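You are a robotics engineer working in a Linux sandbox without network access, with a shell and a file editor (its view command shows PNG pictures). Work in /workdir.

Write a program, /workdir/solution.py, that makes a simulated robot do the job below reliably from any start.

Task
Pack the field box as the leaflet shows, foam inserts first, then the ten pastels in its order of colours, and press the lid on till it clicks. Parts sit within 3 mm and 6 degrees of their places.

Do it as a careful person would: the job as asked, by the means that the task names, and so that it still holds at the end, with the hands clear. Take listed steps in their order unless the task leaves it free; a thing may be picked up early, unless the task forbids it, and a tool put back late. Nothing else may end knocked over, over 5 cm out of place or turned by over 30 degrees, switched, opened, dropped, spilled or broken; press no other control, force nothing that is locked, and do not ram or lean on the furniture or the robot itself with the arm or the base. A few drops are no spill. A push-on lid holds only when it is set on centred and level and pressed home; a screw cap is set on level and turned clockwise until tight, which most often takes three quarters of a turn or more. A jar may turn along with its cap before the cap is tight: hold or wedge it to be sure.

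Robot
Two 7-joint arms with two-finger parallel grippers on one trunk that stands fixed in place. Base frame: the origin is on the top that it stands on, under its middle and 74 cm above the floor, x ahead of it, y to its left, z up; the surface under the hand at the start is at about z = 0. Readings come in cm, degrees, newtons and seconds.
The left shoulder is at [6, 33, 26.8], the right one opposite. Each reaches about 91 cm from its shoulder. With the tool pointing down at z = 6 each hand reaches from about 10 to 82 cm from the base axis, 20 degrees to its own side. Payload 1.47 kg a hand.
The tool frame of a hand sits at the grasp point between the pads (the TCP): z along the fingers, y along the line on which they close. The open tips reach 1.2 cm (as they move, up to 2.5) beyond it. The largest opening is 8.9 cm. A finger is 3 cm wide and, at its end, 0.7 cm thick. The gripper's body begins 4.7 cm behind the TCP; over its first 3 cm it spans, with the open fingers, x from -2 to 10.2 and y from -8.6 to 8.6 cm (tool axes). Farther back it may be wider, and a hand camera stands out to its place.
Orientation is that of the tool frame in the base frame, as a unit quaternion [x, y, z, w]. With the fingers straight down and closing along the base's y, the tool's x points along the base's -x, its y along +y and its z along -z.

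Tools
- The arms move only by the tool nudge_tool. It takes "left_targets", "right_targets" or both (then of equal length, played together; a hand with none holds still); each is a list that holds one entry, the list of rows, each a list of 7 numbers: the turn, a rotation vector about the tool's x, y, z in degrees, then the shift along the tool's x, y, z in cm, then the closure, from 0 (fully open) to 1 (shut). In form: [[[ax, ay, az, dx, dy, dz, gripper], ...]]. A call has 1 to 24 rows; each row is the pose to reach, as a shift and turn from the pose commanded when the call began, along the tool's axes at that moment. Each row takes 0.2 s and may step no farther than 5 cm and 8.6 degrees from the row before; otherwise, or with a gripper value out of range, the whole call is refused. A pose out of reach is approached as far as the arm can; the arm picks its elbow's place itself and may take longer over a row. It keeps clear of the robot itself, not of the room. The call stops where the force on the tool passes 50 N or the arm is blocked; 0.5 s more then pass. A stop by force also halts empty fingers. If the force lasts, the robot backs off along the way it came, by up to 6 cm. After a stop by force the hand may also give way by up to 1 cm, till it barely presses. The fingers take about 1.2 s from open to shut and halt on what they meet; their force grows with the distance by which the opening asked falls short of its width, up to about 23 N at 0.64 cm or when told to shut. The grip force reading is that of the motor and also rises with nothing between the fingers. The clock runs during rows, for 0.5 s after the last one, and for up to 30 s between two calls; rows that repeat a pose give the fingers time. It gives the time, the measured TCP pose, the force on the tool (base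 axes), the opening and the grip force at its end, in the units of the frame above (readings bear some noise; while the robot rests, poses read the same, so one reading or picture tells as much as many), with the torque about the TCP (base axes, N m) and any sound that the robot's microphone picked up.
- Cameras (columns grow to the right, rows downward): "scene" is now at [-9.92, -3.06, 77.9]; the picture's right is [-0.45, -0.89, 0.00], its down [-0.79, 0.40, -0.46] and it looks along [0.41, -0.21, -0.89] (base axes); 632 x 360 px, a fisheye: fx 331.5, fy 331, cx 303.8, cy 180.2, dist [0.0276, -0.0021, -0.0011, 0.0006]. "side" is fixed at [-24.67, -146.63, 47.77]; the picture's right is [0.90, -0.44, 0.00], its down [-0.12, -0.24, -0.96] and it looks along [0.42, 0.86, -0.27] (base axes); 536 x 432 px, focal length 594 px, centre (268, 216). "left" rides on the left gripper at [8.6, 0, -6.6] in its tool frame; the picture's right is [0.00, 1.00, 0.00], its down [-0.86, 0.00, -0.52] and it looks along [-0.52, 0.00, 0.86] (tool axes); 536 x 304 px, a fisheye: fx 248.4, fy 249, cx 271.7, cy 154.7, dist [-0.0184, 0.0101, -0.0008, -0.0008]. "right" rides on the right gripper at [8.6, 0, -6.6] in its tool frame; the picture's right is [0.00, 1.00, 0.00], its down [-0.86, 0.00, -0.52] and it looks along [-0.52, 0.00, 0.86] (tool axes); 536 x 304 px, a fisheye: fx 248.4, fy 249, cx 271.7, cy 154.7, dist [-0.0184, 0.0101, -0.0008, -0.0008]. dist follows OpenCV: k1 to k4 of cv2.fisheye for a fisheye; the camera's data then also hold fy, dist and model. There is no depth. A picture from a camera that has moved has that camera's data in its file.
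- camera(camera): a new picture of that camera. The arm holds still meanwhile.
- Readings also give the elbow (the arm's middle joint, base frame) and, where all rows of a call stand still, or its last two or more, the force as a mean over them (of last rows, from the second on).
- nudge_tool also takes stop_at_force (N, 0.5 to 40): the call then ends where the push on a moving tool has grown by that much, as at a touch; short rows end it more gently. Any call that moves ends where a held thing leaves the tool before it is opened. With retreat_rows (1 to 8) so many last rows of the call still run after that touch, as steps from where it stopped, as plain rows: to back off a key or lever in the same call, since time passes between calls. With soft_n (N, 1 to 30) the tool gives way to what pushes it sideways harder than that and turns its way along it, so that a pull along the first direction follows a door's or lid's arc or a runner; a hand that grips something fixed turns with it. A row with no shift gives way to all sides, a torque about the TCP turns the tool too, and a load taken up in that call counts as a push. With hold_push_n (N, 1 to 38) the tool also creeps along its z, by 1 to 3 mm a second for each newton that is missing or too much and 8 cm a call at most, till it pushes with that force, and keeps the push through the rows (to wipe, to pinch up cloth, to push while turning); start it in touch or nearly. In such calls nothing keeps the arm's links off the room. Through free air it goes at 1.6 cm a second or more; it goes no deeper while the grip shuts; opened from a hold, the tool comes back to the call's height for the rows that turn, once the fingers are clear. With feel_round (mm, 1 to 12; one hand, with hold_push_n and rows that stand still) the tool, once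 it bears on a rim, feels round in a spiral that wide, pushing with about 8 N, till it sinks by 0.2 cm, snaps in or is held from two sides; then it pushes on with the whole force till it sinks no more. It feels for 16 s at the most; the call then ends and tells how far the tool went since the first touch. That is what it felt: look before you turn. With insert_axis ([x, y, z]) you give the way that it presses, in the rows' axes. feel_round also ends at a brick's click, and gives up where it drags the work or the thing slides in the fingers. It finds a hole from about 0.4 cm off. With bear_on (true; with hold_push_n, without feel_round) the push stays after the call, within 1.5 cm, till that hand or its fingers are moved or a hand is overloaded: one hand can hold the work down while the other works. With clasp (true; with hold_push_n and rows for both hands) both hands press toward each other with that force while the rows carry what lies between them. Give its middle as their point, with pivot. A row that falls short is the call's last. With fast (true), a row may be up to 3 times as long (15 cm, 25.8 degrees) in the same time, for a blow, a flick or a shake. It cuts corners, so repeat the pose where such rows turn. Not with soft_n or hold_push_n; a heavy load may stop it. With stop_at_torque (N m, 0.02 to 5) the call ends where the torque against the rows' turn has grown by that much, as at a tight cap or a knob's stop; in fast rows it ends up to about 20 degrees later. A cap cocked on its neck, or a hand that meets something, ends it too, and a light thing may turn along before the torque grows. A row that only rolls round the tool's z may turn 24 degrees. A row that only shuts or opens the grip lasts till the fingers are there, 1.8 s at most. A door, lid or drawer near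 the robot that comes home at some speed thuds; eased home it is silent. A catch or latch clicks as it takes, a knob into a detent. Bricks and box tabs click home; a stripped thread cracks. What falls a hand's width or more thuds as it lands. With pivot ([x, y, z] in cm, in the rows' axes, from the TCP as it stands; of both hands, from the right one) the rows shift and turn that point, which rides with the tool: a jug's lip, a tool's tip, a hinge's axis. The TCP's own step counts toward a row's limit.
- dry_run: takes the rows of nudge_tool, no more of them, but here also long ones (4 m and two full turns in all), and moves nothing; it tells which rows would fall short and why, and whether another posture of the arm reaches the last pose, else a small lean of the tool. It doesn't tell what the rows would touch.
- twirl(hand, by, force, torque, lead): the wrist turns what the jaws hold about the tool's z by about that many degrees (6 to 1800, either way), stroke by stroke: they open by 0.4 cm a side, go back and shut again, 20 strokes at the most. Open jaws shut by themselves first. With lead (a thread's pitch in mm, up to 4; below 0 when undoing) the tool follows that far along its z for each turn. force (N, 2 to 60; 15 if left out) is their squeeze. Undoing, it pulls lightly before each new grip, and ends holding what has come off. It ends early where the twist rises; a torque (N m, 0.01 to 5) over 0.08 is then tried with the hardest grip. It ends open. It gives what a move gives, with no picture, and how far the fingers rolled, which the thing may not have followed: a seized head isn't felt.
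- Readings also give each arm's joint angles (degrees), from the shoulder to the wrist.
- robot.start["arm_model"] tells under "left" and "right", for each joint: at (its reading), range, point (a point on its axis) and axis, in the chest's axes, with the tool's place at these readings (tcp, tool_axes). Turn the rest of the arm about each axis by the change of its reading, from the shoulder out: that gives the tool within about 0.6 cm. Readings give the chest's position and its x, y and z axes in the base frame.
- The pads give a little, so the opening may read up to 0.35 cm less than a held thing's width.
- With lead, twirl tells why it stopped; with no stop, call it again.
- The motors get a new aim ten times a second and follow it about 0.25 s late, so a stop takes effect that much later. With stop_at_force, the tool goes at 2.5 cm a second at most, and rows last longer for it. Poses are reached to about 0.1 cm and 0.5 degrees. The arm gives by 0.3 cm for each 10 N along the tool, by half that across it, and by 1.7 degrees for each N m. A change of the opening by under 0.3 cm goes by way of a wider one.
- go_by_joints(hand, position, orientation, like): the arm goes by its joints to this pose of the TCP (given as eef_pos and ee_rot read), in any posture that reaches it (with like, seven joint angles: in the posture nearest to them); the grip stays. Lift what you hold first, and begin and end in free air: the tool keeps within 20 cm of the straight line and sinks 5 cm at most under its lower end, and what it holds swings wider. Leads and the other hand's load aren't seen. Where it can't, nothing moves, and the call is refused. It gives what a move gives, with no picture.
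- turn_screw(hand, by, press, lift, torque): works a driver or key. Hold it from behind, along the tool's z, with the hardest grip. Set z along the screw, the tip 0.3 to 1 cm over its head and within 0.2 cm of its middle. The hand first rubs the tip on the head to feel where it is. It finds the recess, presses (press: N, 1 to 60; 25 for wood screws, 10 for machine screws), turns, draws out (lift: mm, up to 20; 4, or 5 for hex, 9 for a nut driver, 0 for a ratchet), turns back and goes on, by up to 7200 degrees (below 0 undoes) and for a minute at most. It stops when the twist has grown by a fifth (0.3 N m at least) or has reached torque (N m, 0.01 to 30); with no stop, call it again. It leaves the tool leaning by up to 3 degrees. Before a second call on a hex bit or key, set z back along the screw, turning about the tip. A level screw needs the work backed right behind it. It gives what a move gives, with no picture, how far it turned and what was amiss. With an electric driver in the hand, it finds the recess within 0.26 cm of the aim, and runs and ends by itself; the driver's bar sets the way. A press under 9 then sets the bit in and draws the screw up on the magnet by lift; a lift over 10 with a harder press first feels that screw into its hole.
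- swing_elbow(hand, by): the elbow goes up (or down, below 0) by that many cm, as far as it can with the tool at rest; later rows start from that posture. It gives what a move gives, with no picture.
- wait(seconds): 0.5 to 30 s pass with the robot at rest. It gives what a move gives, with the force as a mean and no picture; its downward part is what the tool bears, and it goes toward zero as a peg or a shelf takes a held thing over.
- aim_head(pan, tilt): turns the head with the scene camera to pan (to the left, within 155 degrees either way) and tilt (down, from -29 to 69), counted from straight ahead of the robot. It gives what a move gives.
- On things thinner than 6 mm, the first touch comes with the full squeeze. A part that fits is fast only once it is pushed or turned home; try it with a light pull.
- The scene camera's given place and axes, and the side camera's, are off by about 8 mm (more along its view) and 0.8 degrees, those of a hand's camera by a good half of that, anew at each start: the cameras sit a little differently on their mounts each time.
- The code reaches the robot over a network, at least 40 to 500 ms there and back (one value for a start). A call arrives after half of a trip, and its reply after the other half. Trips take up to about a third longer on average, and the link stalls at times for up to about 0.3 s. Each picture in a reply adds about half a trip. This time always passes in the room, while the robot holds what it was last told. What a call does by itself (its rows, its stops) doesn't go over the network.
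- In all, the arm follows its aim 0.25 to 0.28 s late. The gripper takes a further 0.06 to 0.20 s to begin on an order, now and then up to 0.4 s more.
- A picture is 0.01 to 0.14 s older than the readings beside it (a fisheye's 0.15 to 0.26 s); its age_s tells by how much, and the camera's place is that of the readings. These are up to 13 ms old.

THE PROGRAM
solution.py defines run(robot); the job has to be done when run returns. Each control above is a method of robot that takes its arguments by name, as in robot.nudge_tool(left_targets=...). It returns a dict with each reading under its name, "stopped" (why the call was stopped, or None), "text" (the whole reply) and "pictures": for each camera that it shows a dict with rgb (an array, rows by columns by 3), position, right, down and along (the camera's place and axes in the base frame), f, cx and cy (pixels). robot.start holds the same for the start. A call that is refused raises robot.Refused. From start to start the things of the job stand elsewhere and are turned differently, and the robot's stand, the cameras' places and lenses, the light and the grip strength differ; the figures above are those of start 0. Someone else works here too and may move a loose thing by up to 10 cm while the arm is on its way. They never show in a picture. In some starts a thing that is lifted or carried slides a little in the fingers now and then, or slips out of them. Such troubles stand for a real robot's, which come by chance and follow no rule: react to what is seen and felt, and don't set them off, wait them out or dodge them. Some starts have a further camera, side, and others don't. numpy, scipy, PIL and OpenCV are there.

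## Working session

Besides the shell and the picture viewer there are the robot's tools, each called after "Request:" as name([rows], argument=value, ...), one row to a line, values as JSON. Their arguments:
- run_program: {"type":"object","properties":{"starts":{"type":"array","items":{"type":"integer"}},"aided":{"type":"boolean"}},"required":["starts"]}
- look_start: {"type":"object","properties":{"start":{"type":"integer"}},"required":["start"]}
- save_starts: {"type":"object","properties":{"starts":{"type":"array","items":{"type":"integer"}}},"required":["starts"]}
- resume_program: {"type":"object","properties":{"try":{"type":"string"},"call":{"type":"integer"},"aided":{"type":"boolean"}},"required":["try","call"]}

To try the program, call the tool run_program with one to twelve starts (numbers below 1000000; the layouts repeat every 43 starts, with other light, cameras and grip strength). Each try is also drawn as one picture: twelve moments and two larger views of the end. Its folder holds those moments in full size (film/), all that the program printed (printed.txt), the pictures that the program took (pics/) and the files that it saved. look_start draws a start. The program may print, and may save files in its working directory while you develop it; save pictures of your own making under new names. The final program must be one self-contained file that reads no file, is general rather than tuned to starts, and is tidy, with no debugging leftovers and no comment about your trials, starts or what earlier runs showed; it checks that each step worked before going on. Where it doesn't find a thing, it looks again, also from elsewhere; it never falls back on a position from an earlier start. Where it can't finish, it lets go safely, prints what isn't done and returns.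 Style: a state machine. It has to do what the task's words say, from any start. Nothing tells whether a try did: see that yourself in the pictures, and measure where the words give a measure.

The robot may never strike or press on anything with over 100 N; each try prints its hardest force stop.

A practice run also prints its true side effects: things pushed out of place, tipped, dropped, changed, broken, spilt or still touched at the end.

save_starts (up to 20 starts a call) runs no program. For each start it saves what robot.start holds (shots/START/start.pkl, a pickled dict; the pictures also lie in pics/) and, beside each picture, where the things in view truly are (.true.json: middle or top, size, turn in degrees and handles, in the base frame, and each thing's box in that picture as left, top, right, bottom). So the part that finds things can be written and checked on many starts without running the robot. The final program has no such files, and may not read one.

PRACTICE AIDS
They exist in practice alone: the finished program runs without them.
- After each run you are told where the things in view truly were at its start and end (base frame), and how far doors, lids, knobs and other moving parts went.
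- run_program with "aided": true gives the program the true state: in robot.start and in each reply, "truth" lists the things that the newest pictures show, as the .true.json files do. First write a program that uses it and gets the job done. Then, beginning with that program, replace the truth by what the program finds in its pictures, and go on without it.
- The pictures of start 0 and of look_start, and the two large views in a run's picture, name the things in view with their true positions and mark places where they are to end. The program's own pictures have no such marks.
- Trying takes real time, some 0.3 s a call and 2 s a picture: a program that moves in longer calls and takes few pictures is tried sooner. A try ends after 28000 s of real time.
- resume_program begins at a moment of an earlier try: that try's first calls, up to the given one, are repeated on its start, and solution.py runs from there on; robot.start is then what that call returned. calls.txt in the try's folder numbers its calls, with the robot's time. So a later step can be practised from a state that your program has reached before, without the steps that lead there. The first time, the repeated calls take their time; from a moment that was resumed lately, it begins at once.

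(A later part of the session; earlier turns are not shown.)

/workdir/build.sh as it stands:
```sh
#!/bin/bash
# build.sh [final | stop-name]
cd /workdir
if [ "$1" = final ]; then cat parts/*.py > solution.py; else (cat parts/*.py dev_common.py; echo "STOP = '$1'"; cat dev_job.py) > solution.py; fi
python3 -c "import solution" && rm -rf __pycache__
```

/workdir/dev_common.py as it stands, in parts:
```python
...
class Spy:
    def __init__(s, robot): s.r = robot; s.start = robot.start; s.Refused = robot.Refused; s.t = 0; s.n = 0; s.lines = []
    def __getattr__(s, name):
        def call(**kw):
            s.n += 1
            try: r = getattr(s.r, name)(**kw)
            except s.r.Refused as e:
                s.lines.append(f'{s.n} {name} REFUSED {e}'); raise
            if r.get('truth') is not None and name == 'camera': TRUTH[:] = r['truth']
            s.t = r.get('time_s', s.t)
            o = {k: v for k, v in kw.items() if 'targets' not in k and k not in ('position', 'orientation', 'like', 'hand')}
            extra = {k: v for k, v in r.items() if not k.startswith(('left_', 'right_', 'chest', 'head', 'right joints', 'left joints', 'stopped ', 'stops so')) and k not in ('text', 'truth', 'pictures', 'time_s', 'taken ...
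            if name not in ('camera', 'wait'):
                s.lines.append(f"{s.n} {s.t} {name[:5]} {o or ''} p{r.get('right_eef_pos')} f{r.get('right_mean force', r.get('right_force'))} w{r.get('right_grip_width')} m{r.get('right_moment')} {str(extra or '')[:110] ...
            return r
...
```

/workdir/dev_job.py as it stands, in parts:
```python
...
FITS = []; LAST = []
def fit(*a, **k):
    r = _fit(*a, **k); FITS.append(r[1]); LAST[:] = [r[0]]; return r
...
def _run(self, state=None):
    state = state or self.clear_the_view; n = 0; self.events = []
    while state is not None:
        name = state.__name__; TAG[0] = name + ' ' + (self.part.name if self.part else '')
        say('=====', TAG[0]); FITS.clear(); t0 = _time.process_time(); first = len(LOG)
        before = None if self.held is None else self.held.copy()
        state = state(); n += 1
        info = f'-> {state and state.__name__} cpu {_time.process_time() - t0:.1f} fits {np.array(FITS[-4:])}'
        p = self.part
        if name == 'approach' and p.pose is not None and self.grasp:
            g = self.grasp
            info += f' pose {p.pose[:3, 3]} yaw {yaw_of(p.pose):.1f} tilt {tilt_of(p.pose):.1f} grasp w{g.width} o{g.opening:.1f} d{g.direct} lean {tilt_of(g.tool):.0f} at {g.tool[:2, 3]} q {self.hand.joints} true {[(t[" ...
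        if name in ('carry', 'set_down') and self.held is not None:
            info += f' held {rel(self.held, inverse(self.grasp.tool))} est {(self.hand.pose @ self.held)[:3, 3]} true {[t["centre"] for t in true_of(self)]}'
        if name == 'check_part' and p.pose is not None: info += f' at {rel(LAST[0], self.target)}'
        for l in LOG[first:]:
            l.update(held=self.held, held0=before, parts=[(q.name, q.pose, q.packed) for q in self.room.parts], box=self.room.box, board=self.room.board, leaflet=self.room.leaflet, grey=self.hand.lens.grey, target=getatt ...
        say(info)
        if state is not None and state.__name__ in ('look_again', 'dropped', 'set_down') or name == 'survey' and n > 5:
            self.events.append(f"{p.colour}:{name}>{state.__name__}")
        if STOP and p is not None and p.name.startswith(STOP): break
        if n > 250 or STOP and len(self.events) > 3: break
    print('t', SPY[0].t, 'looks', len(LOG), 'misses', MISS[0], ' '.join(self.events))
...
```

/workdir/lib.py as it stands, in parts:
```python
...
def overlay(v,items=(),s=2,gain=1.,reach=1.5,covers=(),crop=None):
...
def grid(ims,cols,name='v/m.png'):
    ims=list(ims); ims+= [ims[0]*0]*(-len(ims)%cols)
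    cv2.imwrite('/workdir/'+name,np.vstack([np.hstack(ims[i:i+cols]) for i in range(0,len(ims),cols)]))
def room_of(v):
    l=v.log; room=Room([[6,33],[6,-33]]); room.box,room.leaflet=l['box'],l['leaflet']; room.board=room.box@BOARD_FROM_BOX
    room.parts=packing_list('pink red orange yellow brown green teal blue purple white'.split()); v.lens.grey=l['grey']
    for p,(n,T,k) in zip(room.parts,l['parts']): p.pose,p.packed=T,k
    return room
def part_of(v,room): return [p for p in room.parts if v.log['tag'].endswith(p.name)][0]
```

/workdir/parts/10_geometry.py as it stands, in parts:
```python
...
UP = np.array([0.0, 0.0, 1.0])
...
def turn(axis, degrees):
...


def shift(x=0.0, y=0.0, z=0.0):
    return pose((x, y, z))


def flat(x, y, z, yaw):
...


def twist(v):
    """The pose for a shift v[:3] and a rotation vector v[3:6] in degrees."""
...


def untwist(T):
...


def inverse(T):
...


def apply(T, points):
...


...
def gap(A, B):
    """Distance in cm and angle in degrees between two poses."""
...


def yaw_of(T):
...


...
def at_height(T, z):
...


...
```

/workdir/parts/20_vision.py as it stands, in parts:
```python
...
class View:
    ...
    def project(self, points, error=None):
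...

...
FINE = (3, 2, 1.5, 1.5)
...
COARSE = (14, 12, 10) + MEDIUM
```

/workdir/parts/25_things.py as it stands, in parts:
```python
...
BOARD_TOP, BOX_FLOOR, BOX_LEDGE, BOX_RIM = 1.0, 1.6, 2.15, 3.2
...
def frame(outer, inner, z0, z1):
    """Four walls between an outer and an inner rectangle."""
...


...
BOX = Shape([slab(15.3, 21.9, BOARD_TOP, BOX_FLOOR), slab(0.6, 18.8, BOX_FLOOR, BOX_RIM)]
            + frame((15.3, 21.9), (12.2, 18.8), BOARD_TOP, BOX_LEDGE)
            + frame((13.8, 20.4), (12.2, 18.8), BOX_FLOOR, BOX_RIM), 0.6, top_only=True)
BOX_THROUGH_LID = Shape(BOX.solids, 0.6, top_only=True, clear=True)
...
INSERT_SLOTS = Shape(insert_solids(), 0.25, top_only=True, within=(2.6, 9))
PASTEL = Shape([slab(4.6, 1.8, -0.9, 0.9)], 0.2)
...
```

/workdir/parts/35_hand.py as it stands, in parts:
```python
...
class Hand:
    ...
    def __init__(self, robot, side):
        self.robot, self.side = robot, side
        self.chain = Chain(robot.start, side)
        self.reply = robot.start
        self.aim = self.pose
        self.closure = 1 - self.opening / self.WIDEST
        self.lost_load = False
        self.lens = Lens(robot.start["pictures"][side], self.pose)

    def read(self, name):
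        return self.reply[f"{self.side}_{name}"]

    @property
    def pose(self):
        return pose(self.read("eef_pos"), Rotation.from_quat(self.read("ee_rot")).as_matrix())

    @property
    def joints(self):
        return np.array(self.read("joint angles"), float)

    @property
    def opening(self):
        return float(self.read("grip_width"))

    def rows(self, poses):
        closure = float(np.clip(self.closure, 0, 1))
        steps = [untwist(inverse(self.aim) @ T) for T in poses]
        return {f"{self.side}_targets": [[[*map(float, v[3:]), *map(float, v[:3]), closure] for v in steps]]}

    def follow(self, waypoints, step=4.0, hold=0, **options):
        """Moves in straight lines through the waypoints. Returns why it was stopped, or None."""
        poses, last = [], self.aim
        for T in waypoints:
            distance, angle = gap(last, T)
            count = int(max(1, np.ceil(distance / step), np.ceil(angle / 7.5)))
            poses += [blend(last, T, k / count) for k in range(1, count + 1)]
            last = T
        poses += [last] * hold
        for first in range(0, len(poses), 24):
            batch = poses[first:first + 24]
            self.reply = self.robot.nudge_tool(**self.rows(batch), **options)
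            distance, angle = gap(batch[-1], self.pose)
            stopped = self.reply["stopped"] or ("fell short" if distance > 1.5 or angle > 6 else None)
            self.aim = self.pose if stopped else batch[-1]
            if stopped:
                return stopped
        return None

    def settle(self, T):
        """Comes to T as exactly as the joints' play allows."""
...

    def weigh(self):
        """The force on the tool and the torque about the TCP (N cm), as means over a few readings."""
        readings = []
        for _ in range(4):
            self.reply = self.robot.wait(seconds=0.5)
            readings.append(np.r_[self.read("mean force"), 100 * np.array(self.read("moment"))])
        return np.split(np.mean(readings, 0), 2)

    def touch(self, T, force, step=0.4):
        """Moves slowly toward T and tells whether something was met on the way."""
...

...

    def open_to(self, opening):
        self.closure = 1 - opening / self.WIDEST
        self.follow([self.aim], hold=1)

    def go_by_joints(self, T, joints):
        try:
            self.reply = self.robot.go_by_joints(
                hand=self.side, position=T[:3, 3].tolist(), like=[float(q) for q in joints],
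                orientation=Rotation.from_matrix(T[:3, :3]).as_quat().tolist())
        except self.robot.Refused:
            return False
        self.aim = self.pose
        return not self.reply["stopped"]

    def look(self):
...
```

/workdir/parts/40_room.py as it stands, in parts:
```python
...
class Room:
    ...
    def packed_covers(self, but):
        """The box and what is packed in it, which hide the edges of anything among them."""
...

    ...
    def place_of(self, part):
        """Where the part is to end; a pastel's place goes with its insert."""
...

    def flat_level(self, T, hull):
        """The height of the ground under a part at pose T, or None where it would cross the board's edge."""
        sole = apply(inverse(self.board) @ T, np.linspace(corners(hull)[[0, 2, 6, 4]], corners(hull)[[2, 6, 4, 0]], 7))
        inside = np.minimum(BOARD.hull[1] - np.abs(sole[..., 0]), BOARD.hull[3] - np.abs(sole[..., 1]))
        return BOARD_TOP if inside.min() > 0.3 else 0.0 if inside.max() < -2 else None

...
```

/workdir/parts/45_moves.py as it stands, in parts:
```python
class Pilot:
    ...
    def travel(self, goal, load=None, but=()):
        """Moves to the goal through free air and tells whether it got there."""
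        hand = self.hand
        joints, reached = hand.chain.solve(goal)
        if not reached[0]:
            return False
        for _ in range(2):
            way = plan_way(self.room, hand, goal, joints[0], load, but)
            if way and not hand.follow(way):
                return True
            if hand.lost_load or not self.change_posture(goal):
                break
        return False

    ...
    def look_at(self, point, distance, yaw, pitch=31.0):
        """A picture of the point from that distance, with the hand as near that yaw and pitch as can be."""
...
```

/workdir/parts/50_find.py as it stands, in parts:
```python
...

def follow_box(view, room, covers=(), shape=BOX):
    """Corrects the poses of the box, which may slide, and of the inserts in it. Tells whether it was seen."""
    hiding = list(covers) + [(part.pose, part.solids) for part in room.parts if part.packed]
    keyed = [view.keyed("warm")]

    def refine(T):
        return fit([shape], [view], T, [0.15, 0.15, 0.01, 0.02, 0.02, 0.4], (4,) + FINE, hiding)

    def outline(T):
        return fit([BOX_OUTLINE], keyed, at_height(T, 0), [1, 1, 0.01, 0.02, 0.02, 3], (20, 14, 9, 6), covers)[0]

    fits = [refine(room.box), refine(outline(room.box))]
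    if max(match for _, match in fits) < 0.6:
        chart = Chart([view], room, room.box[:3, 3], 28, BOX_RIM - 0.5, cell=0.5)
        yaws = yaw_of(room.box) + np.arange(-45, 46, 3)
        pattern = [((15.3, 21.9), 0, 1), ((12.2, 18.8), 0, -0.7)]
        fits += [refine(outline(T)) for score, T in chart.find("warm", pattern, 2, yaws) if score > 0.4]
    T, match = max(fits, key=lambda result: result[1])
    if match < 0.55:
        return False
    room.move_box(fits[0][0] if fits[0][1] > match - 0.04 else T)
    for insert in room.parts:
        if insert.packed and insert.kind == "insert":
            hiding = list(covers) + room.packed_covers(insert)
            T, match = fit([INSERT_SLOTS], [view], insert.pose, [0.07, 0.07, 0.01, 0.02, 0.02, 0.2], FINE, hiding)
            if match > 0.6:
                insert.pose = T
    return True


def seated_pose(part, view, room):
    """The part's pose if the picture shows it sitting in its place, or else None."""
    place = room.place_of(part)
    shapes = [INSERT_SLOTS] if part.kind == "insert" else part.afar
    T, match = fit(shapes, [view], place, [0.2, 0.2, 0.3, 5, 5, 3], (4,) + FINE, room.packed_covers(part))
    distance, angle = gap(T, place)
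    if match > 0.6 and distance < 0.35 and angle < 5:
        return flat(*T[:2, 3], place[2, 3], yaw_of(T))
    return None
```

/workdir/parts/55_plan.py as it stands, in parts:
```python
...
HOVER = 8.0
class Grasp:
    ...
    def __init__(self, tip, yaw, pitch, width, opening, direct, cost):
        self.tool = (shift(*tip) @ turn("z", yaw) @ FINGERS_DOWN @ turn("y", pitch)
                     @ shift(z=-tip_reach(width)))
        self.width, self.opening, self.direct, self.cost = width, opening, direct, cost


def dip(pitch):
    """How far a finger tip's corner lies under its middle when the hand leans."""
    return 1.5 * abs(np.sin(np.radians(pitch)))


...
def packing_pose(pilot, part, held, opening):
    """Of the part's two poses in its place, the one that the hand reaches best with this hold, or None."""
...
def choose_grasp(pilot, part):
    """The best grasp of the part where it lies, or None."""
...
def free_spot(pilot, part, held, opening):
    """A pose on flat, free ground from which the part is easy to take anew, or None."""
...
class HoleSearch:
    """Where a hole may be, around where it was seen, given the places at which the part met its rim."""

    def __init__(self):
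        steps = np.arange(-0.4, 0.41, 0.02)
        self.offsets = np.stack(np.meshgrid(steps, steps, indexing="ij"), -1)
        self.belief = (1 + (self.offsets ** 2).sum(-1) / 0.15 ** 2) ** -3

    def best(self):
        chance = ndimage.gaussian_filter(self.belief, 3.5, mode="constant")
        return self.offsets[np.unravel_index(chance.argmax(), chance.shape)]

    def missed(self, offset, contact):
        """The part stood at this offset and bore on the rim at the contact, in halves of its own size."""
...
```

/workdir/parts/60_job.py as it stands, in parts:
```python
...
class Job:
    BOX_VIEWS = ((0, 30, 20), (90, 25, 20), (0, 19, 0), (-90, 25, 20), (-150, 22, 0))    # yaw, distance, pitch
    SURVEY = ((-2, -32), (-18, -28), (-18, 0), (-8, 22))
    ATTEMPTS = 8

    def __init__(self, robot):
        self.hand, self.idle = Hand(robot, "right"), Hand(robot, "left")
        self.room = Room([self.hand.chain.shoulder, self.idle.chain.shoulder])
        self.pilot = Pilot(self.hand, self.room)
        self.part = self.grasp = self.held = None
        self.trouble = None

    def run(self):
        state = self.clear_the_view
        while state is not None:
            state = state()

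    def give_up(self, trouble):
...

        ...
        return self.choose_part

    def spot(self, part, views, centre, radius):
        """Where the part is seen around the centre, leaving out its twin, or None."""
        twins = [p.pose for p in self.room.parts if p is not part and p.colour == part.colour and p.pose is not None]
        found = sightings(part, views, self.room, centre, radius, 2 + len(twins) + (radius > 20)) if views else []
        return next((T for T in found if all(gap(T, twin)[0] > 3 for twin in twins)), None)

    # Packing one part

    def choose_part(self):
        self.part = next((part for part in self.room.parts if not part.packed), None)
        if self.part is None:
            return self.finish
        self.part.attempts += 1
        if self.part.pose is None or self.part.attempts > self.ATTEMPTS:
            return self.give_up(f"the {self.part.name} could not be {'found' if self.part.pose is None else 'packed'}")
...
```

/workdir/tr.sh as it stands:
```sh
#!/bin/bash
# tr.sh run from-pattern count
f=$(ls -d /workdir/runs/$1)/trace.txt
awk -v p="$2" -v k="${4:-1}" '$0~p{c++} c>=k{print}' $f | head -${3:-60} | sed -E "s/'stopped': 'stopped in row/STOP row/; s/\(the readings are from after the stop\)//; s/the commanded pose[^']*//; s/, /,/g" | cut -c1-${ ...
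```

View /workdir/runs/013_start33/film.png

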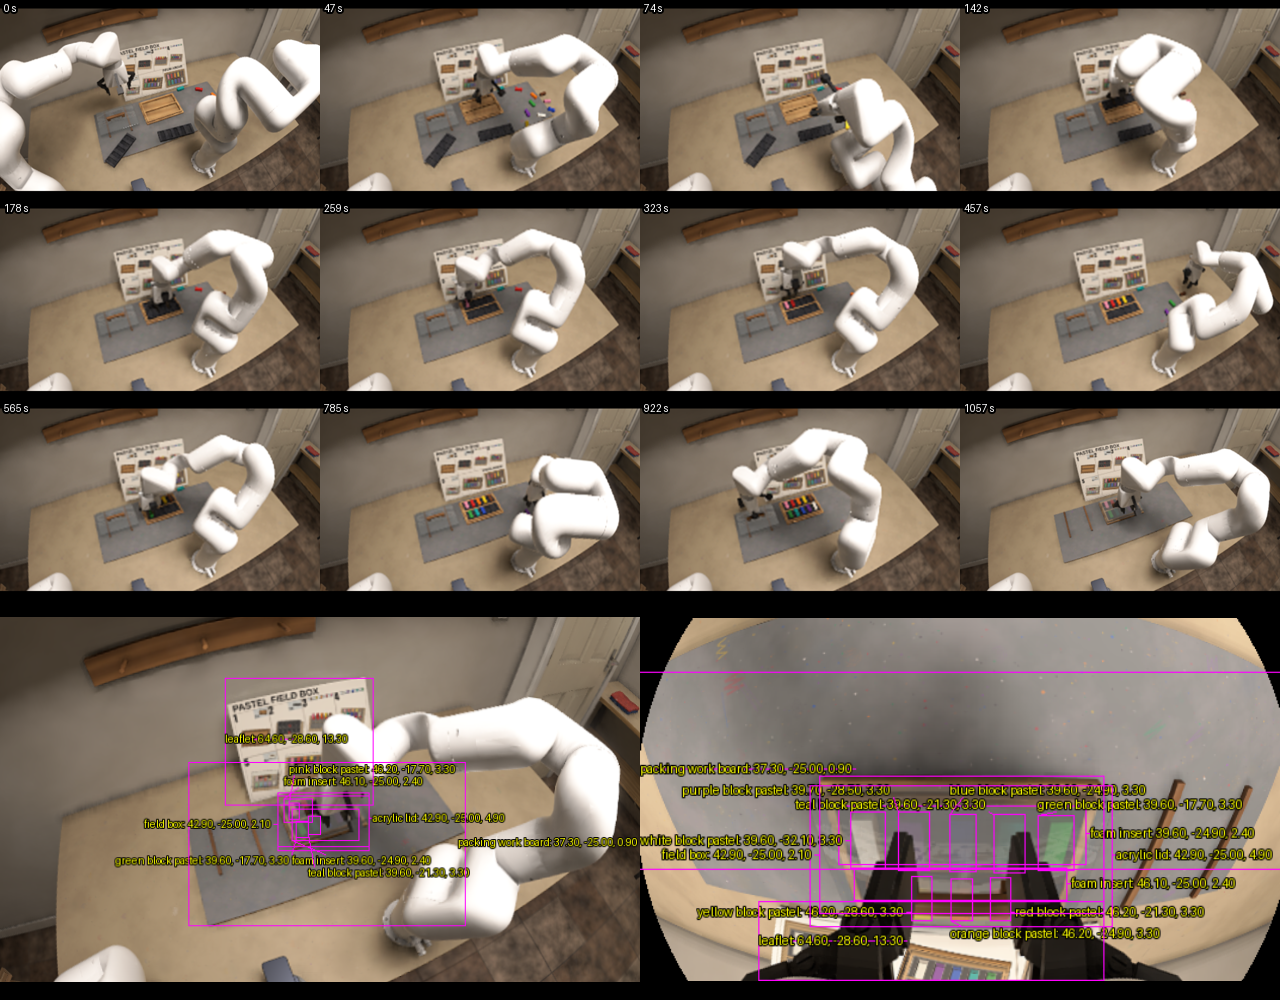

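```bash
cd /workdir && cp -r parts parts_v1 && python3 - <<'E'
p='parts/35_hand.py'; s=open(p).read()
s=s.replace('''        self.lost_load = False
        self.lens''','''        self.gripped = None
        self.heard = ""
        self.lens''')
s=s.replace('''    def read(self, name):
''','''    def call(self, control, **arguments):
        self.reply = getattr(self.robot, control)(**arguments)
        self.heard += str(self.reply.get("heard") or "")

    def read(self, name):
''')
s=s.replace('''    def rows(self, poses):''','''    @property
    def lost_load(self):
        return self.gripped is not None and not -0.45 < self.opening - self.gripped < 0.35

    def rows(self, poses):''')
s=s.replace('''    def follow(self, waypoints, step=4.0, hold=0, **options):''','''    def follow(self, waypoints, step=4.0, hold=0, slack=1.5, **options):''')
s=s.replace('''self.reply = self.robot.nudge_tool(**self.rows(batch), **options)''','''self.call("nudge_tool", **self.rows(batch), **options)''')
s=s.replace('''distance > 1.5 or angle > 6''','''distance > slack or angle > 6''')
s=s.replace('''            self.reply = self.robot.wait(seconds=0.5)
            readings.append(np.r_[self.read("mean force"), 100''','''            readings.append(np.r_[self.rest(), 100''')
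s=s.replace('''    def weigh(self):''','''    def rest(self):
        """Stands still for a moment and returns the mean force on the tool."""
        self.call("wait", seconds=0.5)
        return np.array(self.read("mean force"))

    def step(self, x=0.0, y=0.0, z=0.0):
        """A small move that may press on something. Returns the mean force at its end."""
        stopped = self.follow([shift(x, y, z) @ self.aim], step=0.12, hold=3, slack=3.0)
        return self.rest() if stopped else np.array(self.read("mean force"))

    def weigh(self):''')
s=s.replace('''    def open_to(self, opening):
        self.closure = 1 - opening / self.WIDEST
        self.follow([self.aim], hold=1)
''','''    def open_to(self, opening):
        self.closure, self.gripped = 1 - opening / self.WIDEST, None
        self.follow([self.aim], hold=1)

    def grip(self, width):
        """Shuts the fingers and tells whether they hold something of that width."""
        self.open_to(0)
        self.gripped = width
        return not self.lost_load
''')
s=s.replace('''            self.reply = self.robot.go_by_joints(
                hand=self.side, position=T[:3, 3].tolist(), like=[float(q) for q in joints],
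                orientation=Rotation.from_matrix(T[:3, :3]).as_quat().tolist())''','''            self.call("go_by_joints", hand=self.side, position=T[:3, 3].tolist(), like=[float(q) for q in joints],
                      orientation=Rotation.from_matrix(T[:3, :3]).as_quat().tolist())''')
s=s.replace('''        self.reply = self.robot.wait(seconds=0.5)
        distance, angle = gap(self.aim, self.pose)''','''        self.rest()
        distance, angle = gap(self.aim, self.pose)''')
open(p,'w').write(s)

p='parts/45_moves.py'; s=open(p).read()
s=s.replace('''            if hand.lost_load or not''','''            hand.rest()
            if hand.lost_load or not''')
open(p,'w').write(s)

p='parts/40_room.py'; s=open(p).read()
s=s.replace('''    def flat_level(self''','''    def is_in_place(self, part, T):
        gaps = [gap(T @ turn("z", yaw), self.place_of(part)) for yaw in (0, 180)]
        return any(distance < 0.35 and angle < 5 for distance, angle in gaps)

    def flat_level(self''')
open(p,'w').write(s)

p='parts/50_find.py'; s=open(p).read()
s=s.replace('''    distance, angle = gap(T, place)
    if match > 0.6 and distance < 0.35 and angle < 5:
        return flat(*T[:2, 3], place[2, 3], yaw_of(T))
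    return None
''','''    return flat(*T[:2, 3], place[2, 3], yaw_of(T)) if match > 0.6 and room.is_in_place(part, T) else None
''')
s=s.replace('''        if insert.packed and insert.kind == "insert":''','''        if insert.packed and insert.kind == "insert" and shape is BOX:''')
open(p,'w').write(s)

p='parts/55_plan.py'; s=open(p).read()
s=s.replace('''    def __init__(self):
        steps = np.arange(-0.4, 0.41, 0.02)
''','''    def __init__(self, tool):
        self.tool = tool
        steps = np.arange(-0.4, 0.41, 0.02)
''')
s=s.replace('''    def best(self):
        chance''','''    def still_holds(self, tool):
        """Whether a new picture puts the hand where the first one did."""
        distance, angle = gap(at_height(self.tool, tool[2, 3]), tool)
        return distance < 0.2 and angle < 3

    def best(self):
        chance''')
open(p,'w').write(s)

p='parts/60_job.py'; s=open(p).read()
i=s.index('    # Packing one part'); head=s[:i]
head=head.replace('''        self.part = self.grasp = self.held = None
        self.trouble = None

    def run(self):
        state = self.clear_the_view
        while state is not None:
            state = state()
''','''        self.views = []
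        self.part = self.grasp = None
        self.held = None            # the held part's pose in the tool frame
        self.weight = 0.0
        self.target = self.search = None
        self.misses = 0
        self.contents_checked = False
        self.trouble = None

    def run(self):
        state = self.clear_the_view
        while state is not None:
            try:
                state = state()
            except self.hand.robot.Refused as refusal:
                state = self.report if self.trouble else self.give_up(f"a move was refused ({refusal})")
''')
body='''    # Taking one part

    def choose_part(self):
        part = self.part = next((part for part in self.room.parts if not part.packed), None)
        if part is None:
            return self.finish
        if part.kind == "lid" and not self.contents_checked:
            return self.check_contents
        part.attempts += 1
        if part.attempts > self.ATTEMPTS:
            return self.give_up(f"the {part.name} could not be {'found' if part.pose is None else 'packed'}")
        return self.survey if part.pose is None else self.approach

    def approach(self):
        """Brings the open hand over the part and looks at it closely."""
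        hand, part = self.hand, self.part
        for _ in range(8):
            if part.kind != "lid" and self.room.is_in_place(part, part.pose):
                part.packed = True
                break
            self.grasp = grasp = choose_grasp(self.pilot, part)
            if grasp is None:
                part.bad_grasps.clear()
                return self.look_again
            hand.closure = 1 - grasp.opening / hand.WIDEST
            tool = part.pose @ grasp.tool
            if not (self.pilot.travel(tool @ shift(z=-HOVER)) and hand.reaches(tool)):
                part.bad_grasps.add(grasp)
                continue
            seen = self.spot(part, [hand.look()], part.pose[:3, 3], 6 + part.hull[3])
            if seen is None:
                return self.look_again
            part.pose = min((seen, seen @ turn("z", 180)), key=lambda T: gap(T, part.pose)[1])
            distance, angle = gap(tool, part.pose @ grasp.tool)
            if distance < 0.7 and angle < 7:
                return self.pick
        return self.choose_part

    def look_again(self):
        """Looks for the part from higher up, round the place where it was last."""
        hand, part = self.hand, self.part
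        centre, part.pose = part.pose[:3, 3] * [1, 1, 0], None
        hand.closure = 0
        view = self.pilot.look_at(centre, 30, yaw_of(self.room.box))
        if view and np.linalg.norm(centre - self.room.box[:3, 3]) < 20:
            follow_box(view, self.room)
        part.pose = view and self.spot(part, [view], centre, 13 + part.hull[3])
        return self.choose_part

    def pick(self):
        hand, part, grasp = self.hand, self.part, self.grasp
        tool, hover = part.pose @ grasp.tool, hand.aim
        touched = hand.touch(tool @ shift(z=-2.5), 6, step=0.5) or hand.touch(tool, 4, step=0.25)
        if touched and gap(hand.pose, tool)[0] > 0.35:
            part.bad_grasps.add(grasp)
        elif hand.grip(grasp.width):
            part.pose, self.held = None, inverse(grasp.tool)
            part.bad_grasps.clear()
            self.search, self.misses = None, 0
            hand.follow([shift(z=3) @ hand.aim], step=1.0, hold=2)
            return self.dropped if hand.lost_load else self.carry if grasp.direct else self.set_down
        else:
            hand.open_to(grasp.opening)
        hand.follow([hover])
        return self.look_again

    def load(self):
        """Points of the held part's sole, in the tool frame."""
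        hull = self.part.hull
        sole = itertools.product(np.linspace(*hull[0:2], 5), np.linspace(*hull[2:4], 9), hull[4:5])
        return apply(self.held, list(sole))

    def look_in_hand(self):
        """Measures how the part sits in the fingers. Returns the picture, or None if the part is gone."""
        hand, part = self.hand, self.part
        view = hand.look()
        if hand.lost_load:
            return None
        self.weight = -hand.read("mean force")[2]
        squeezed = np.abs(self.grasp.tool[:3, 1]) > 0.7
        swing = 0.7 if part.kind == "lid" else 3.0
        results = []
        for slack, reaches in ((1, (5, 4) + FINE), (4, COARSE)):
            spread = np.r_[np.where(squeezed, 0.06, 0.25 * slack), np.where(squeezed, swing * slack, 0.7)]
            results.append(fit(part.shapes, [view], view.tool @ self.held, spread, reaches))
            if results[0][1] > 0.8:
                break
        self.held = inverse(view.tool) @ max(results, key=lambda result: result[1])[0]
        return view

    def dropped(self):
        """Opens the empty hand; the part is to be sought under it."""
        hand = self.hand
        self.part.pose, self.held = hand.pose @ self.held, None
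        hand.follow([shift(z=5) @ hand.aim])
        hand.open_to(hand.WIDEST)
        return self.look_again

    def let_go(self, T, opening):
        """Leaves the part at T and draws the hand back to where it can see it."""
        self.hand.open_to(opening)
        self.part.pose, self.held = T, None
        self.hand.follow([shift(z=2) @ self.hand.aim], step=0.7)
        self.hand.follow([self.hand.aim @ shift(z=2 - HOVER)])

    def lower_and_let_go(self):
        """Levels the held part and leaves it on whatever lies under it."""
        hand = self.hand
        here = hand.pose @ self.held
        level = flat(*here[:3, 3], yaw_of(here)) @ inverse(self.held)
        hand.follow([level])
        hand.touch(shift(z=-here[2, 3] - self.part.hull[4] - 0.5) @ level, 3, step=0.2)
        self.let_go(hand.pose @ self.held, self.grasp.opening)

    def set_down(self):
        """Lays the part on free ground, from where it can be taken with a direct grasp."""
        spot = free_spot(self.pilot, self.part, self.held, self.grasp.opening)
        if spot is not None:
            self.pilot.travel(shift(z=2.5) @ spot @ inverse(self.held), self.load())
        if not self.look_in_hand():
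            return self.dropped
        self.lower_and_let_go()
        return self.choose_part

    # Putting it in its place

    def over_target(self):
        """The tool pose from which the held part and its place are seen together."""
        height = self.part.entry + (7 if self.part.kind == "lid" else 1.4)
        return shift(z=height) @ self.target @ inverse(self.held)

    def standing(self):
        """How high the held part stands over its place."""
        return (self.hand.pose @ self.held)[2, 3] - self.target[2, 3]

    def carry(self):
        self.target = packing_pose(self.pilot, self.part, self.held, self.grasp.width)
        if self.target is not None and self.pilot.travel(self.over_target(), self.load()):
            return self.take_aim
        return self.dropped if self.hand.lost_load else self.set_down

    def take_aim(self):
        """Measures the hold and the place in one picture; looks from higher up if the box is not there."""
        hand, part = self.hand, self.part
        for rise in (0, 16):
            if rise:
                hand.follow([shift(z=rise) @ hand.aim])
            view = self.look_in_hand()
            if view is None:
                return self.dropped
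            shape = BOX_THROUGH_LID if part.kind == "lid" else BOX
            if follow_box(view, self.room, [(view.tool @ self.held, part.opaque)], shape):
                break
        else:
            return self.set_down
        self.target = packing_pose(self.pilot, part, self.held, self.grasp.width)
        if self.target is None or self.misses >= self.MISSES:
            return self.set_down
        distance, angle = gap(hand.pose, self.over_target())
        if distance > 1.5 or angle > 10:
            self.misses += 1
            return self.carry
        tool = self.target @ inverse(self.held)
        if self.search is None or not self.search.still_holds(tool):
            self.search = HoleSearch(tool)
        return self.insert

    def insert(self):
        """Lowers the part past the rim in small steps; where it is held up, notes on which side."""
        hand, part = self.hand, self.part
        hand.settle(shift(z=part.entry + 0.3) @ self.target @ shift(*self.search.best()) @ inverse(self.held))
        entered = not hand.lost_load and all(hand.step(z=-z)[2] + self.weight < 2.5 for z in (0.35, 0.12, 0.12, 0.15))
        if hand.lost_load:
            return self.dropped
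        if entered:
            return self.press_lid if part.kind == "lid" else self.release
        offset = (inverse(self.target) @ hand.pose @ self.held)[:2, 3]
        self.search.missed(offset, self.contact_point() / part.hull[1:4:2])
        return self.withdraw

    def contact_point(self):
        """Where the held part bears on something, along the x and y of its place."""
        force, torque = self.hand.weigh()
        force[2] += self.weight
        sole = apply(self.hand.pose @ self.held, self.part.hull[4] * UP)
        torque = torque + np.cross(self.hand.pose[:3, 3] - sole, force)
        return (np.cross(UP, torque) / max(force[2], 2.0) @ self.target[:3, :3])[:2]

    def withdraw(self):
        """Lifts the part straight out after a miss."""
        self.misses += 1
        self.hand.follow([at_height(self.hand.aim, self.over_target()[2, 3])], step=0.5)
        return self.take_aim

    def release(self):
        """Lowers the part as far as the fingers allow, and lets go."""
        rest = self.standing() - (0.25 if self.part.kind == "pastel" else 0.1)
        if rest > 0.1:
            self.hand.touch(shift(z=-rest) @ self.hand.aim, 6, step=0.15)
        self.let_go(self.target, self.grasp.width + 0.9)
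        return self.check_part

    def check_part(self):
        """Looks whether the part sits in its place, if need be again from higher up."""
        part, room = self.part, self.room
        for near in (True, False):
            view = self.hand.look() if near else self.pilot.look_at(part.pose[:3, 3], 24, yaw_of(room.box), 15)
            if view and follow_box(view, room, [(part.pose, part.solids)]):
                seated = seated_pose(part, view, room)
                if seated is not None:
                    part.packed, part.pose = True, seated
                    return self.choose_part
        return self.look_again

    # Closing the box

    def check_contents(self):
        """Looks over all pastels once more before the lid goes on; one that is in doubt is seen to again."""
        room = self.room
        self.contents_checked = True
        self.hand.closure = 0
        doubtful = [part for part in room.parts if part.kind == "pastel"]
        for yaw in (0, 90):
            view = doubtful and self.pilot.look_at(apply(room.box, BOX_RIM * UP), 25, yaw_of(room.box) + yaw, 15)
            if view and follow_box(view, room):
                doubtful = [part for part in doubtful if seated_pose(part, view, room) is None]
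        for part in doubtful:
            part.packed, part.pose = False, None
        return self.choose_part

    def press_lid(self):
        """Presses the lid home till it clicks, giving way sideways so that the box stays where it is."""
        hand, force = self.hand, np.zeros(3)
        hand.heard = ""
        for _ in range(26):
            force = hand.step(*0.012 * force[:2], -0.14)
            stuck = force[2] > 10 and self.standing() > 0.35
            if stuck or force[2] > 38 or any(sound in hand.heard for sound in self.CLICKS):
                break
        hand.follow([hand.pose], step=0.25, hold=2, slack=3.0)
        if not any(sound in hand.heard for sound in self.CLICKS):
            return self.withdraw
        self.let_go(self.target, self.grasp.opening)
        self.part.packed = True
        return self.choose_part

    def finish(self):
        """Lets go of anything that is still held and takes the hand clear."""
        if self.held is not None:
            self.lower_and_let_go()
        self.hand.follow([at_height(self.hand.aim, max(self.hand.aim[2, 3], 22))])
        return self.report

    def report(self):
        if self.trouble:
            left = ", ".join(part.name for part in self.room.parts if not part.packed) or "all parts"
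            print(f"Not done: {self.trouble}. Still to be packed: {left}.")
        else:
            print("The box is packed and its lid has clicked home.")
        return None
'''
head=head.replace('''    ATTEMPTS = 8
''','''    ATTEMPTS, MISSES = 8, 7
    CLICKS = ("snap", "click")
''')
open(p,'w').write(head+body)

p='dev_job.py'; s=open(p).read()
s=s.replace("name in ('carry', 'set_down')","name in ('take_aim', 'set_down')")
s=s.replace("if state is not None and state.__name__ in ('look_again', 'dropped', 'set_down') or name == 'survey' and n > 5:","if state is not None and (state.__name__ in ('look_again', 'dropped', 'set_down', 'withdraw') or state.__name__ == 'survey' and n > 5 or name == 'take_aim' and state.__name__ == 'carry'):")
s=s.replace("if n > 250","if n > 400")
s=s.replace("""        if name == 'check_part'""","""        if name == 'check_contents': info += f' all {np.array(FITS)}'
        if name == 'check_part'""")
open(p,'w').write(s)
p='dev_common.py'; s=open(p).read()
s=s.replace("if name not in ('camera', 'wait'):","if name not in ('camera', 'wait') or extra:")
open(p,'w').write(s)
E
./build.sh && python3 mkresume.py 012_start33 63 choose_part
```

```text
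call 466
```

Request:
resume_program(try="012_start33", call=466, aided=true)

```text
start 33: the program ran to its end; ended at 1095 s after 98 calls; force stops 0; side effects: none; picture: runs/014_start33/film.png
truly, at the start (base frame, cm): foam insert middle [26.1, 3.0, 1.8], turned 127.0 degrees; foam insert middle [25.3, -26.5, 1.8], turned -96.0 degrees; green block pastel middle [34.4, -54.8, 1.9], turned 102.0 degrees; teal block pastel middle [51.8, -42.0, 1.9], turned -176.0 degrees; blue block pastel middle [25.9, -64.1, 1.6], turned 148.0 degrees; purple block pastel middle [29.6, -48.4, 1.9], turned -93.0 degrees; white block pastel middle [24.8, -55.3, 1.9], turned -31.0 degrees; pink block pastel middle [32.7, -66.1, 0.9], turned -18.0 degrees; red block pastel middle [47.2, -52.9, 1.9], turned 147.0 degrees; orange block pastel middle [39.1, -59.3, 1.9], turned 104.0 degrees; yellow block pastel middle [22.8, -44.1, 1.9], turned -116.0 degrees; brown block pastel middle [38.8, -66.8, 0.9], turned 1.0 degrees; acrylic lid middle [43.3, 0.5, 4.5], turned -90.0 degrees; field box middle [42.8, -25.0, 2.1], turned -90.0 degrees; packing work board middle [37.3, -25.0, 0.9], turned -90.0 degrees; leaflet middle [64.6, -28.6, 13.3], turned -92.0 degrees
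truly, at the end (base frame, cm): foam insert middle [46.1, -25.0, 2.4], turned 90.0 degrees; foam insert middle [39.5, -25.0, 2.4], turned -90.0 degrees; green block pastel middle [39.5, -17.7, 3.3], turned -89.0 degrees; teal block pastel middle [39.5, -21.4, 3.3], turned -89.0 degrees; blue block pastel middle [39.5, -24.9, 3.3], turned 90.0 degrees; purple block pastel middle [39.6, -28.5, 3.3], turned 90.0 degrees; white block pastel middle [39.7, -32.1, 3.3], turned 91.0 degrees; pink block pastel middle [46.1, -17.7, 3.3], turned 90.0 degrees; red block pastel middle [46.1, -21.3, 3.3], turned -90.0 degrees; orange block pastel middle [46.1, -24.9, 3.3], turned 90.0 degrees; yellow block pastel middle [46.1, -28.6, 3.3], turned -90.0 degrees; brown block pastel middle [46.1, -32.2, 3.3], turned 91.0 degrees; acrylic lid middle [42.8, -25.0, 4.9], turned 90.0 degrees; field box middle [42.8, -25.0, 2.1], turned -90.0 degrees; packing work board middle [37.3, -25.0, 0.9], turned -90.0 degrees; leaflet middle [64.6, -28.6, 13.3], turned -92.0 degrees
The box is packed and its lid has clicked home.
t 1094.6 looks 15 misses 0 white:approach>look_again white:approach>look_again
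```

```bash
cd /workdir && cut -c1-260 runs/014_start33/trace.txt | grep -E '^#' | head -50;  W=170 ./tr.sh 014_start33 '===== press_lid' 30
```

```text
# ===== choose_part white pastel
# -> check_contents cpu 0.0 fits []
# ===== check_contents lid
# -> choose_part cpu 1.7 fits [0.95 0.   0.08 0.93] all [0.83 1.   0.83 0.17 0.17 0.88 1.   1.   1.   0.9  0.94 0.87 0.93 0.8  0.86 0.95 1.   0.95 0.   0.08 0.93]
# ===== choose_part lid
# -> survey cpu 0.0 fits []
# ===== survey white pastel
# -> choose_part cpu 12.0 fits [0.3  0.31 0.41 0.39]
# ===== choose_part white pastel
# -> approach cpu 0.0 fits []
# ===== approach white pastel
# -> look_again cpu 1.0 fits []
# ===== look_again white pastel
# -> choose_part cpu 1.7 fits [0.21 0.11 0.22 0.16]
# ===== choose_part white pastel
# -> approach cpu 0.0 fits []
# ===== approach white pastel
# -> look_again cpu 1.4 fits []
# ===== look_again white pastel
# -> choose_part cpu 1.8 fits [0.22 0.05 0.22 0.15]
# ===== choose_part white pastel
# -> approach cpu 0.0 fits []
# ===== approach white pastel
# -> pick cpu 3.1 fits [0.11 0.02 0.11 0.08] pose [ 39.9  -32.08   3.93] yaw 0.7 tilt 10.4 grasp w1.8 o2.6 dTrue lean 15 at [0.65 0.  ] q [-73.7 -40.7  69.8 141.6  40.5  67.  -31.9] true [([39.8, -32.1, 3.7], 90.0, 10)]
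# ===== pick white pastel
# -> carry cpu 0.0 fits []
# ===== carry white pastel
# -> take_aim cpu 0.4 fits []
# ===== take_aim white pastel
# -> insert cpu 0.4 fits [0.76 0.71 0.29 0.33] held [-0.26  0.03 -0.2   0.11 -0.37  0.13] est [ 39.56 -32.13   5.32] true [[39.6, -32.1, 5.3]]
# ===== insert white pastel
# -> release cpu 0.1 fits []
# ===== release white pastel
# -> check_part cpu 0.0 fits []
# ===== check_part white pastel
# -> choose_part cpu 0.3 fits [0.97 0.42 0.33 0.99] at [ 0.12 -0.01  0.16 -0.01  0.22 -0.08]
# ===== choose_part white pastel
# -> approach cpu 0.0 fits []
# ===== approach lid
# -> pick cpu 3.2 fits [0.98 0.83 1.   0.88] pose [43.32  0.46  1.8 ] yaw 0.3 tilt 0.0 grasp w1.4 o4.0 dTrue lean 0 at [ 0. -0.] q [ 37.4  10.4   4.8 116.8  -1.1  53.  132.5] true [([43.3, 0.5, 4.5], -90.0, 0)]
# ===== pick lid
# -> carry cpu 0.0 fits []
# ===== carry lid
# -> take_aim cpu 0.4 fits []
# ===== take_aim lid
# -> insert cpu 0.4 fits [0.64 0.68 0.4  0.69] held [ 0.01  0.08 -0.04 -0.47  0.19  0.28] est [ 42.68 -25.1   10.17] true [[42.7, -25.1, 12.9]]
# ===== insert lid
# -> press_lid cpu 0.0 fits []
# ===== press_lid lid
# -> choose_part cpu 0.1 fits []
# ===== press_lid lid
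83 1069.0 nudge  p[42.82,-24.85,8.33] f[0.34,0.24,-2.41] w1.39 m[0.01,-0.02,0.03] 
84 1070.8 nudge  p[42.82,-24.86,8.19] f[0.58,0.18,-2.25] w1.39 m[-0.03,-0.01,0.0] 
85 1072.6 nudge  p[42.85,-24.87,8.07] f[0.11,0.07,-1.27] w1.39 m[0.13,-0.01,0.02] 
86 1074.4 nudge  p[42.86,-24.87,8.01] f[0.13,-0.23,1.14] w1.39 m[0.27,-0.01,0.05] 
87 1076.2 nudge  p[42.87,-24.87,8.0] f[-0.03,-0.77,2.32] w1.39 m[0.26,-0.01,0.05] 
88 1078.0 nudge  p[42.89,-24.88,7.99] f[-1.53,-0.07,6.74] w1.39 m[0.33,0.08,0.03] 
89 1079.7 nudge  p[42.9,-24.88,7.99] f[-0.95,-0.3,8.64] w1.39 m[0.27,0.16,0.02] 
90 1081.5 nudge  p[42.91,-24.87,7.98] f[-1.9,-1.13,10.84] w1.39 m[0.23,0.14,-0.01] 
91 1083.4 nudge  p[42.94,-24.82,7.96] f[-3.85,-1.51,15.59] w1.39 m[0.18,0.16,0.04] 
92 1085.1 nudge  p[42.94,-24.83,7.96] f[-2.75,-1.01,16.71] w1.39 m[0.21,0.19,0.01] 
93 1086.9 nudge  p[42.88,-24.87,7.87] f[-4.95,-1.66,20.31] w1.39 m[0.07,0.17,-0.06] {'heard': 'snap'}
94 1089.0 nudge  p[42.76,-24.93,7.89] f[2.02,0.67,-2.09] w1.39 m[0.17,0.03,0.05] 
95 1090.8 nudge  p[42.76,-24.93,7.88] f[0.2,0.11,-0.4] w4.03 m[-0.01,0.02,0.01] 
96 1092.2 nudge  p[42.76,-25.04,9.87] f[0.0,-0.2,0.2] w4.03 m[0.01,0.0,0.03] 
97 1093.4 nudge  p[42.71,-24.96,15.83] f[0.7,0.3,0.5] w4.03 m[-0.02,-0.01,0.0] 
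# -> choose_part cpu 0.1 fits []
# ===== choose_part lid
# -> finish cpu 0.0 fits []
# ===== finish 
98 1094.6 nudge  p[42.65,-24.94,21.87] f[-0.1,-0.6,-0.4] w4.03 m[-0.02,0.0,-0.01] 
# -> report cpu 0.0 fits []
# ===== report 
# -> None cpu 0.0 fits []
```

```bash
cd /workdir && ./tr.sh 012_start33 '===== carry white' 22; cat > t19.py <<'E'
exec(open('lib.py').read())
ims=[]
for v in load('012_start33',[62,63]):
    room=room_of(v); p=part_of(v,room); l=v.log
    t=[t for t in l['truth'] if 'white' in t['name']][0]; print(t, [x['centre'] for x in l['truth'] if 'insert' in x['name']], l['target'][:3,3], room.parts[1].pose[:3,3])
    T=v.tool@l['held'] if v.i==62 else p.pose
    c=v.project(T[None,:3,3])[0]; crop=(int(c[0])-70,int(c[1])-70,int(c[0])+70,int(c[1])+60)
    ims+=[overlay(v,[],3,crop=crop,gain=2),overlay(v,[(PASTEL,T),(INSERT_SLOTS,room.parts[1].pose)],3,crop=crop,covers=room.packed_covers(p)[:1])]
grid(ims,4)
E
python3 t19.py
```

```text
# ===== carry white pastel
454 885.5 nudge  p[39.86,-32.11,7.73] f[0.1,-0.1,-0.1] w1.78 
456 look #62 carry white pastel
# -> insert cpu 0.9 fits [1.   0.8  0.33 0.33] held [ 0.23 -0.02 -0.11 -0.01 -2.91  0.1 ] est [ 39.62 -32.13   5.35] true [[39.8,-32.1,5.5]]
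# ===== insert white pastel
457 888.7 nudge  p[39.8,-32.13,6.75] f[0.3,0.4,-0.6] w1.78 
458 890.7 nudge  p[39.85,-32.12,6.43] f[0.06,0.04,-0.24] w1.78 
459 892.3 nudge  p[39.83,-32.13,6.31] f[-0.11,-0.03,-0.02] w1.78 
460 894.1 nudge  p[39.83,-32.09,6.23] f[0.81,-0.49,1.72] w1.78 
461 895.9 nudge  p[39.72,-32.09,5.99] f[-0.14,0.03,-0.65] w1.78 
# -> release cpu 0.0 fits []
# ===== release white pastel
462 897.5 nudge  p[39.81,-32.11,6.05] f[-0.38,0.16,-0.3] w2.67 
463 898.9 nudge  p[39.78,-32.11,8.04] f[-1.0,1.3,0.0] w2.67 
464 900.1 nudge  p[39.43,-32.15,14.03] f[-0.4,-0.4,-0.9] w2.67 
# -> check_part cpu 0.0 fits []
# ===== check_part white pastel
466 look #63 check_part white pastel
# -> choose_part cpu 0.3 fits [0.87 0.08 0.42 1.  ] at [ -0.21   0.02   0.03   0.97  -0.7  179.79]
# ===== choose_part white pastel
# -> approach cpu 0.0 fits []
# ===== approach lid
{'name': 'white block pastel', 'centre': [39.8, -32.1, 5.5], 'size': [1.8, 4.6, 1.8], 'yaw': 90.0, 'tilt': 0, 'foot_top_z': [4.5, 6.4]} [[46.1, -24.9, 2.4], [39.7, -24.9, 2.4]] [ 39.66 -32.08   3.3 ] [ 39.6  -24.88   2.39]
{'name': 'white block pastel', 'centre': [39.8, -32.1, 3.3], 'size': [1.8, 4.6, 1.8], 'yaw': 90.0, 'tilt': 0, 'foot_top_z': [2.4, 4.2]} [[46.1, -24.9, 2.4], [39.7, -24.9, 2.4]] [ 39.66 -32.08   3.3 ] [ 39.68 -24.89   2.38]
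```

View /workdir/v/m.png

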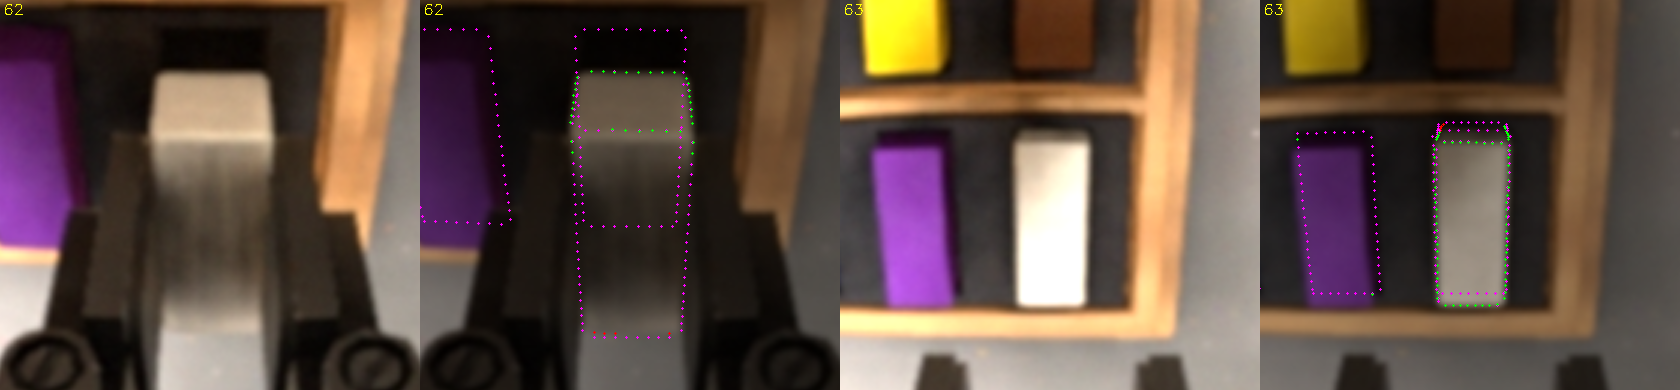

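```bash
cd /workdir && python3 - <<'E'
p='parts/60_job.py'; s=open(p).read()
s=s.replace('''part.pose, self.held = None, inverse(grasp.tool)''','''part.pose, self.held = None, grasp.hold(inverse(hand.pose) @ part.pose)''')
s=s.replace('''        squeezed = np.abs(self.grasp.tool[:3, 1]) > 0.7
        swing = 0.7 if part.kind == "lid" else 3.0
        results = []
        for slack, reaches in ((1, (5, 4) + FINE), (4, COARSE)):
            spread = np.r_[np.where(squeezed, 0.06, 0.25 * slack), np.where(squeezed, swing * slack, 0.7)]
            results.append(fit(part.shapes, [view], view.tool @ self.held, spread, reaches))
            if results[0][1] > 0.8:
                break
        self.held = inverse(view.tool) @ max(results, key=lambda result: result[1])[0]
''','''        self.held = measure_hold(part, view, self.held, self.grasp.squeezed)
''')
open(p,'w').write(s)
p='parts/55_plan.py'; s=open(p).read()
s=s.replace('''        self.width, self.opening, self.direct, self.cost = width, opening, direct, cost
''','''        self.width, self.opening, self.direct, self.cost = width, opening, direct, cost
        self.squeezed = np.abs(self.tool[:3, 1]) > 0.7

    def hold(self, lying):
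        """The pose in the tool frame of a part that lay so, once the fingers have centred and squared it."""
        return inverse(self.tool) @ twist(untwist(self.tool @ lying) * np.r_[~self.squeezed, self.squeezed])
''')
open(p,'w').write(s)
p='parts/50_find.py'; s=open(p).read()
s=s.replace('''def follow_box(''','''def measure_hold(part, view, held, squeezed):
    """The part's pose in the tool frame: near the one expected if that matches, or else where it has slid."""
    results = []
    for along, up, swing, reaches, favour in ((0.1, 0.02, 0.3, FINE, 0.12), (0.25, 0.25, 3, (5, 4) + FINE, 0.05),
                                              (1, 1, 12, COARSE, 0)):
        swing /= 4 if part.kind == "lid" else 1
        spread = np.r_[np.where(squeezed, 0.06, (along, along, up)), np.where(squeezed, swing, 0.7)]
        T, match = fit(part.shapes, [view], view.tool @ held, spread, reaches)
        results.append((match + favour, T))
    return inverse(view.tool) @ max(results, key=lambda result: result[0])[1]


def follow_box(''')
open(p,'w').write(s)
E
./build.sh
```

```text
(no output)
```

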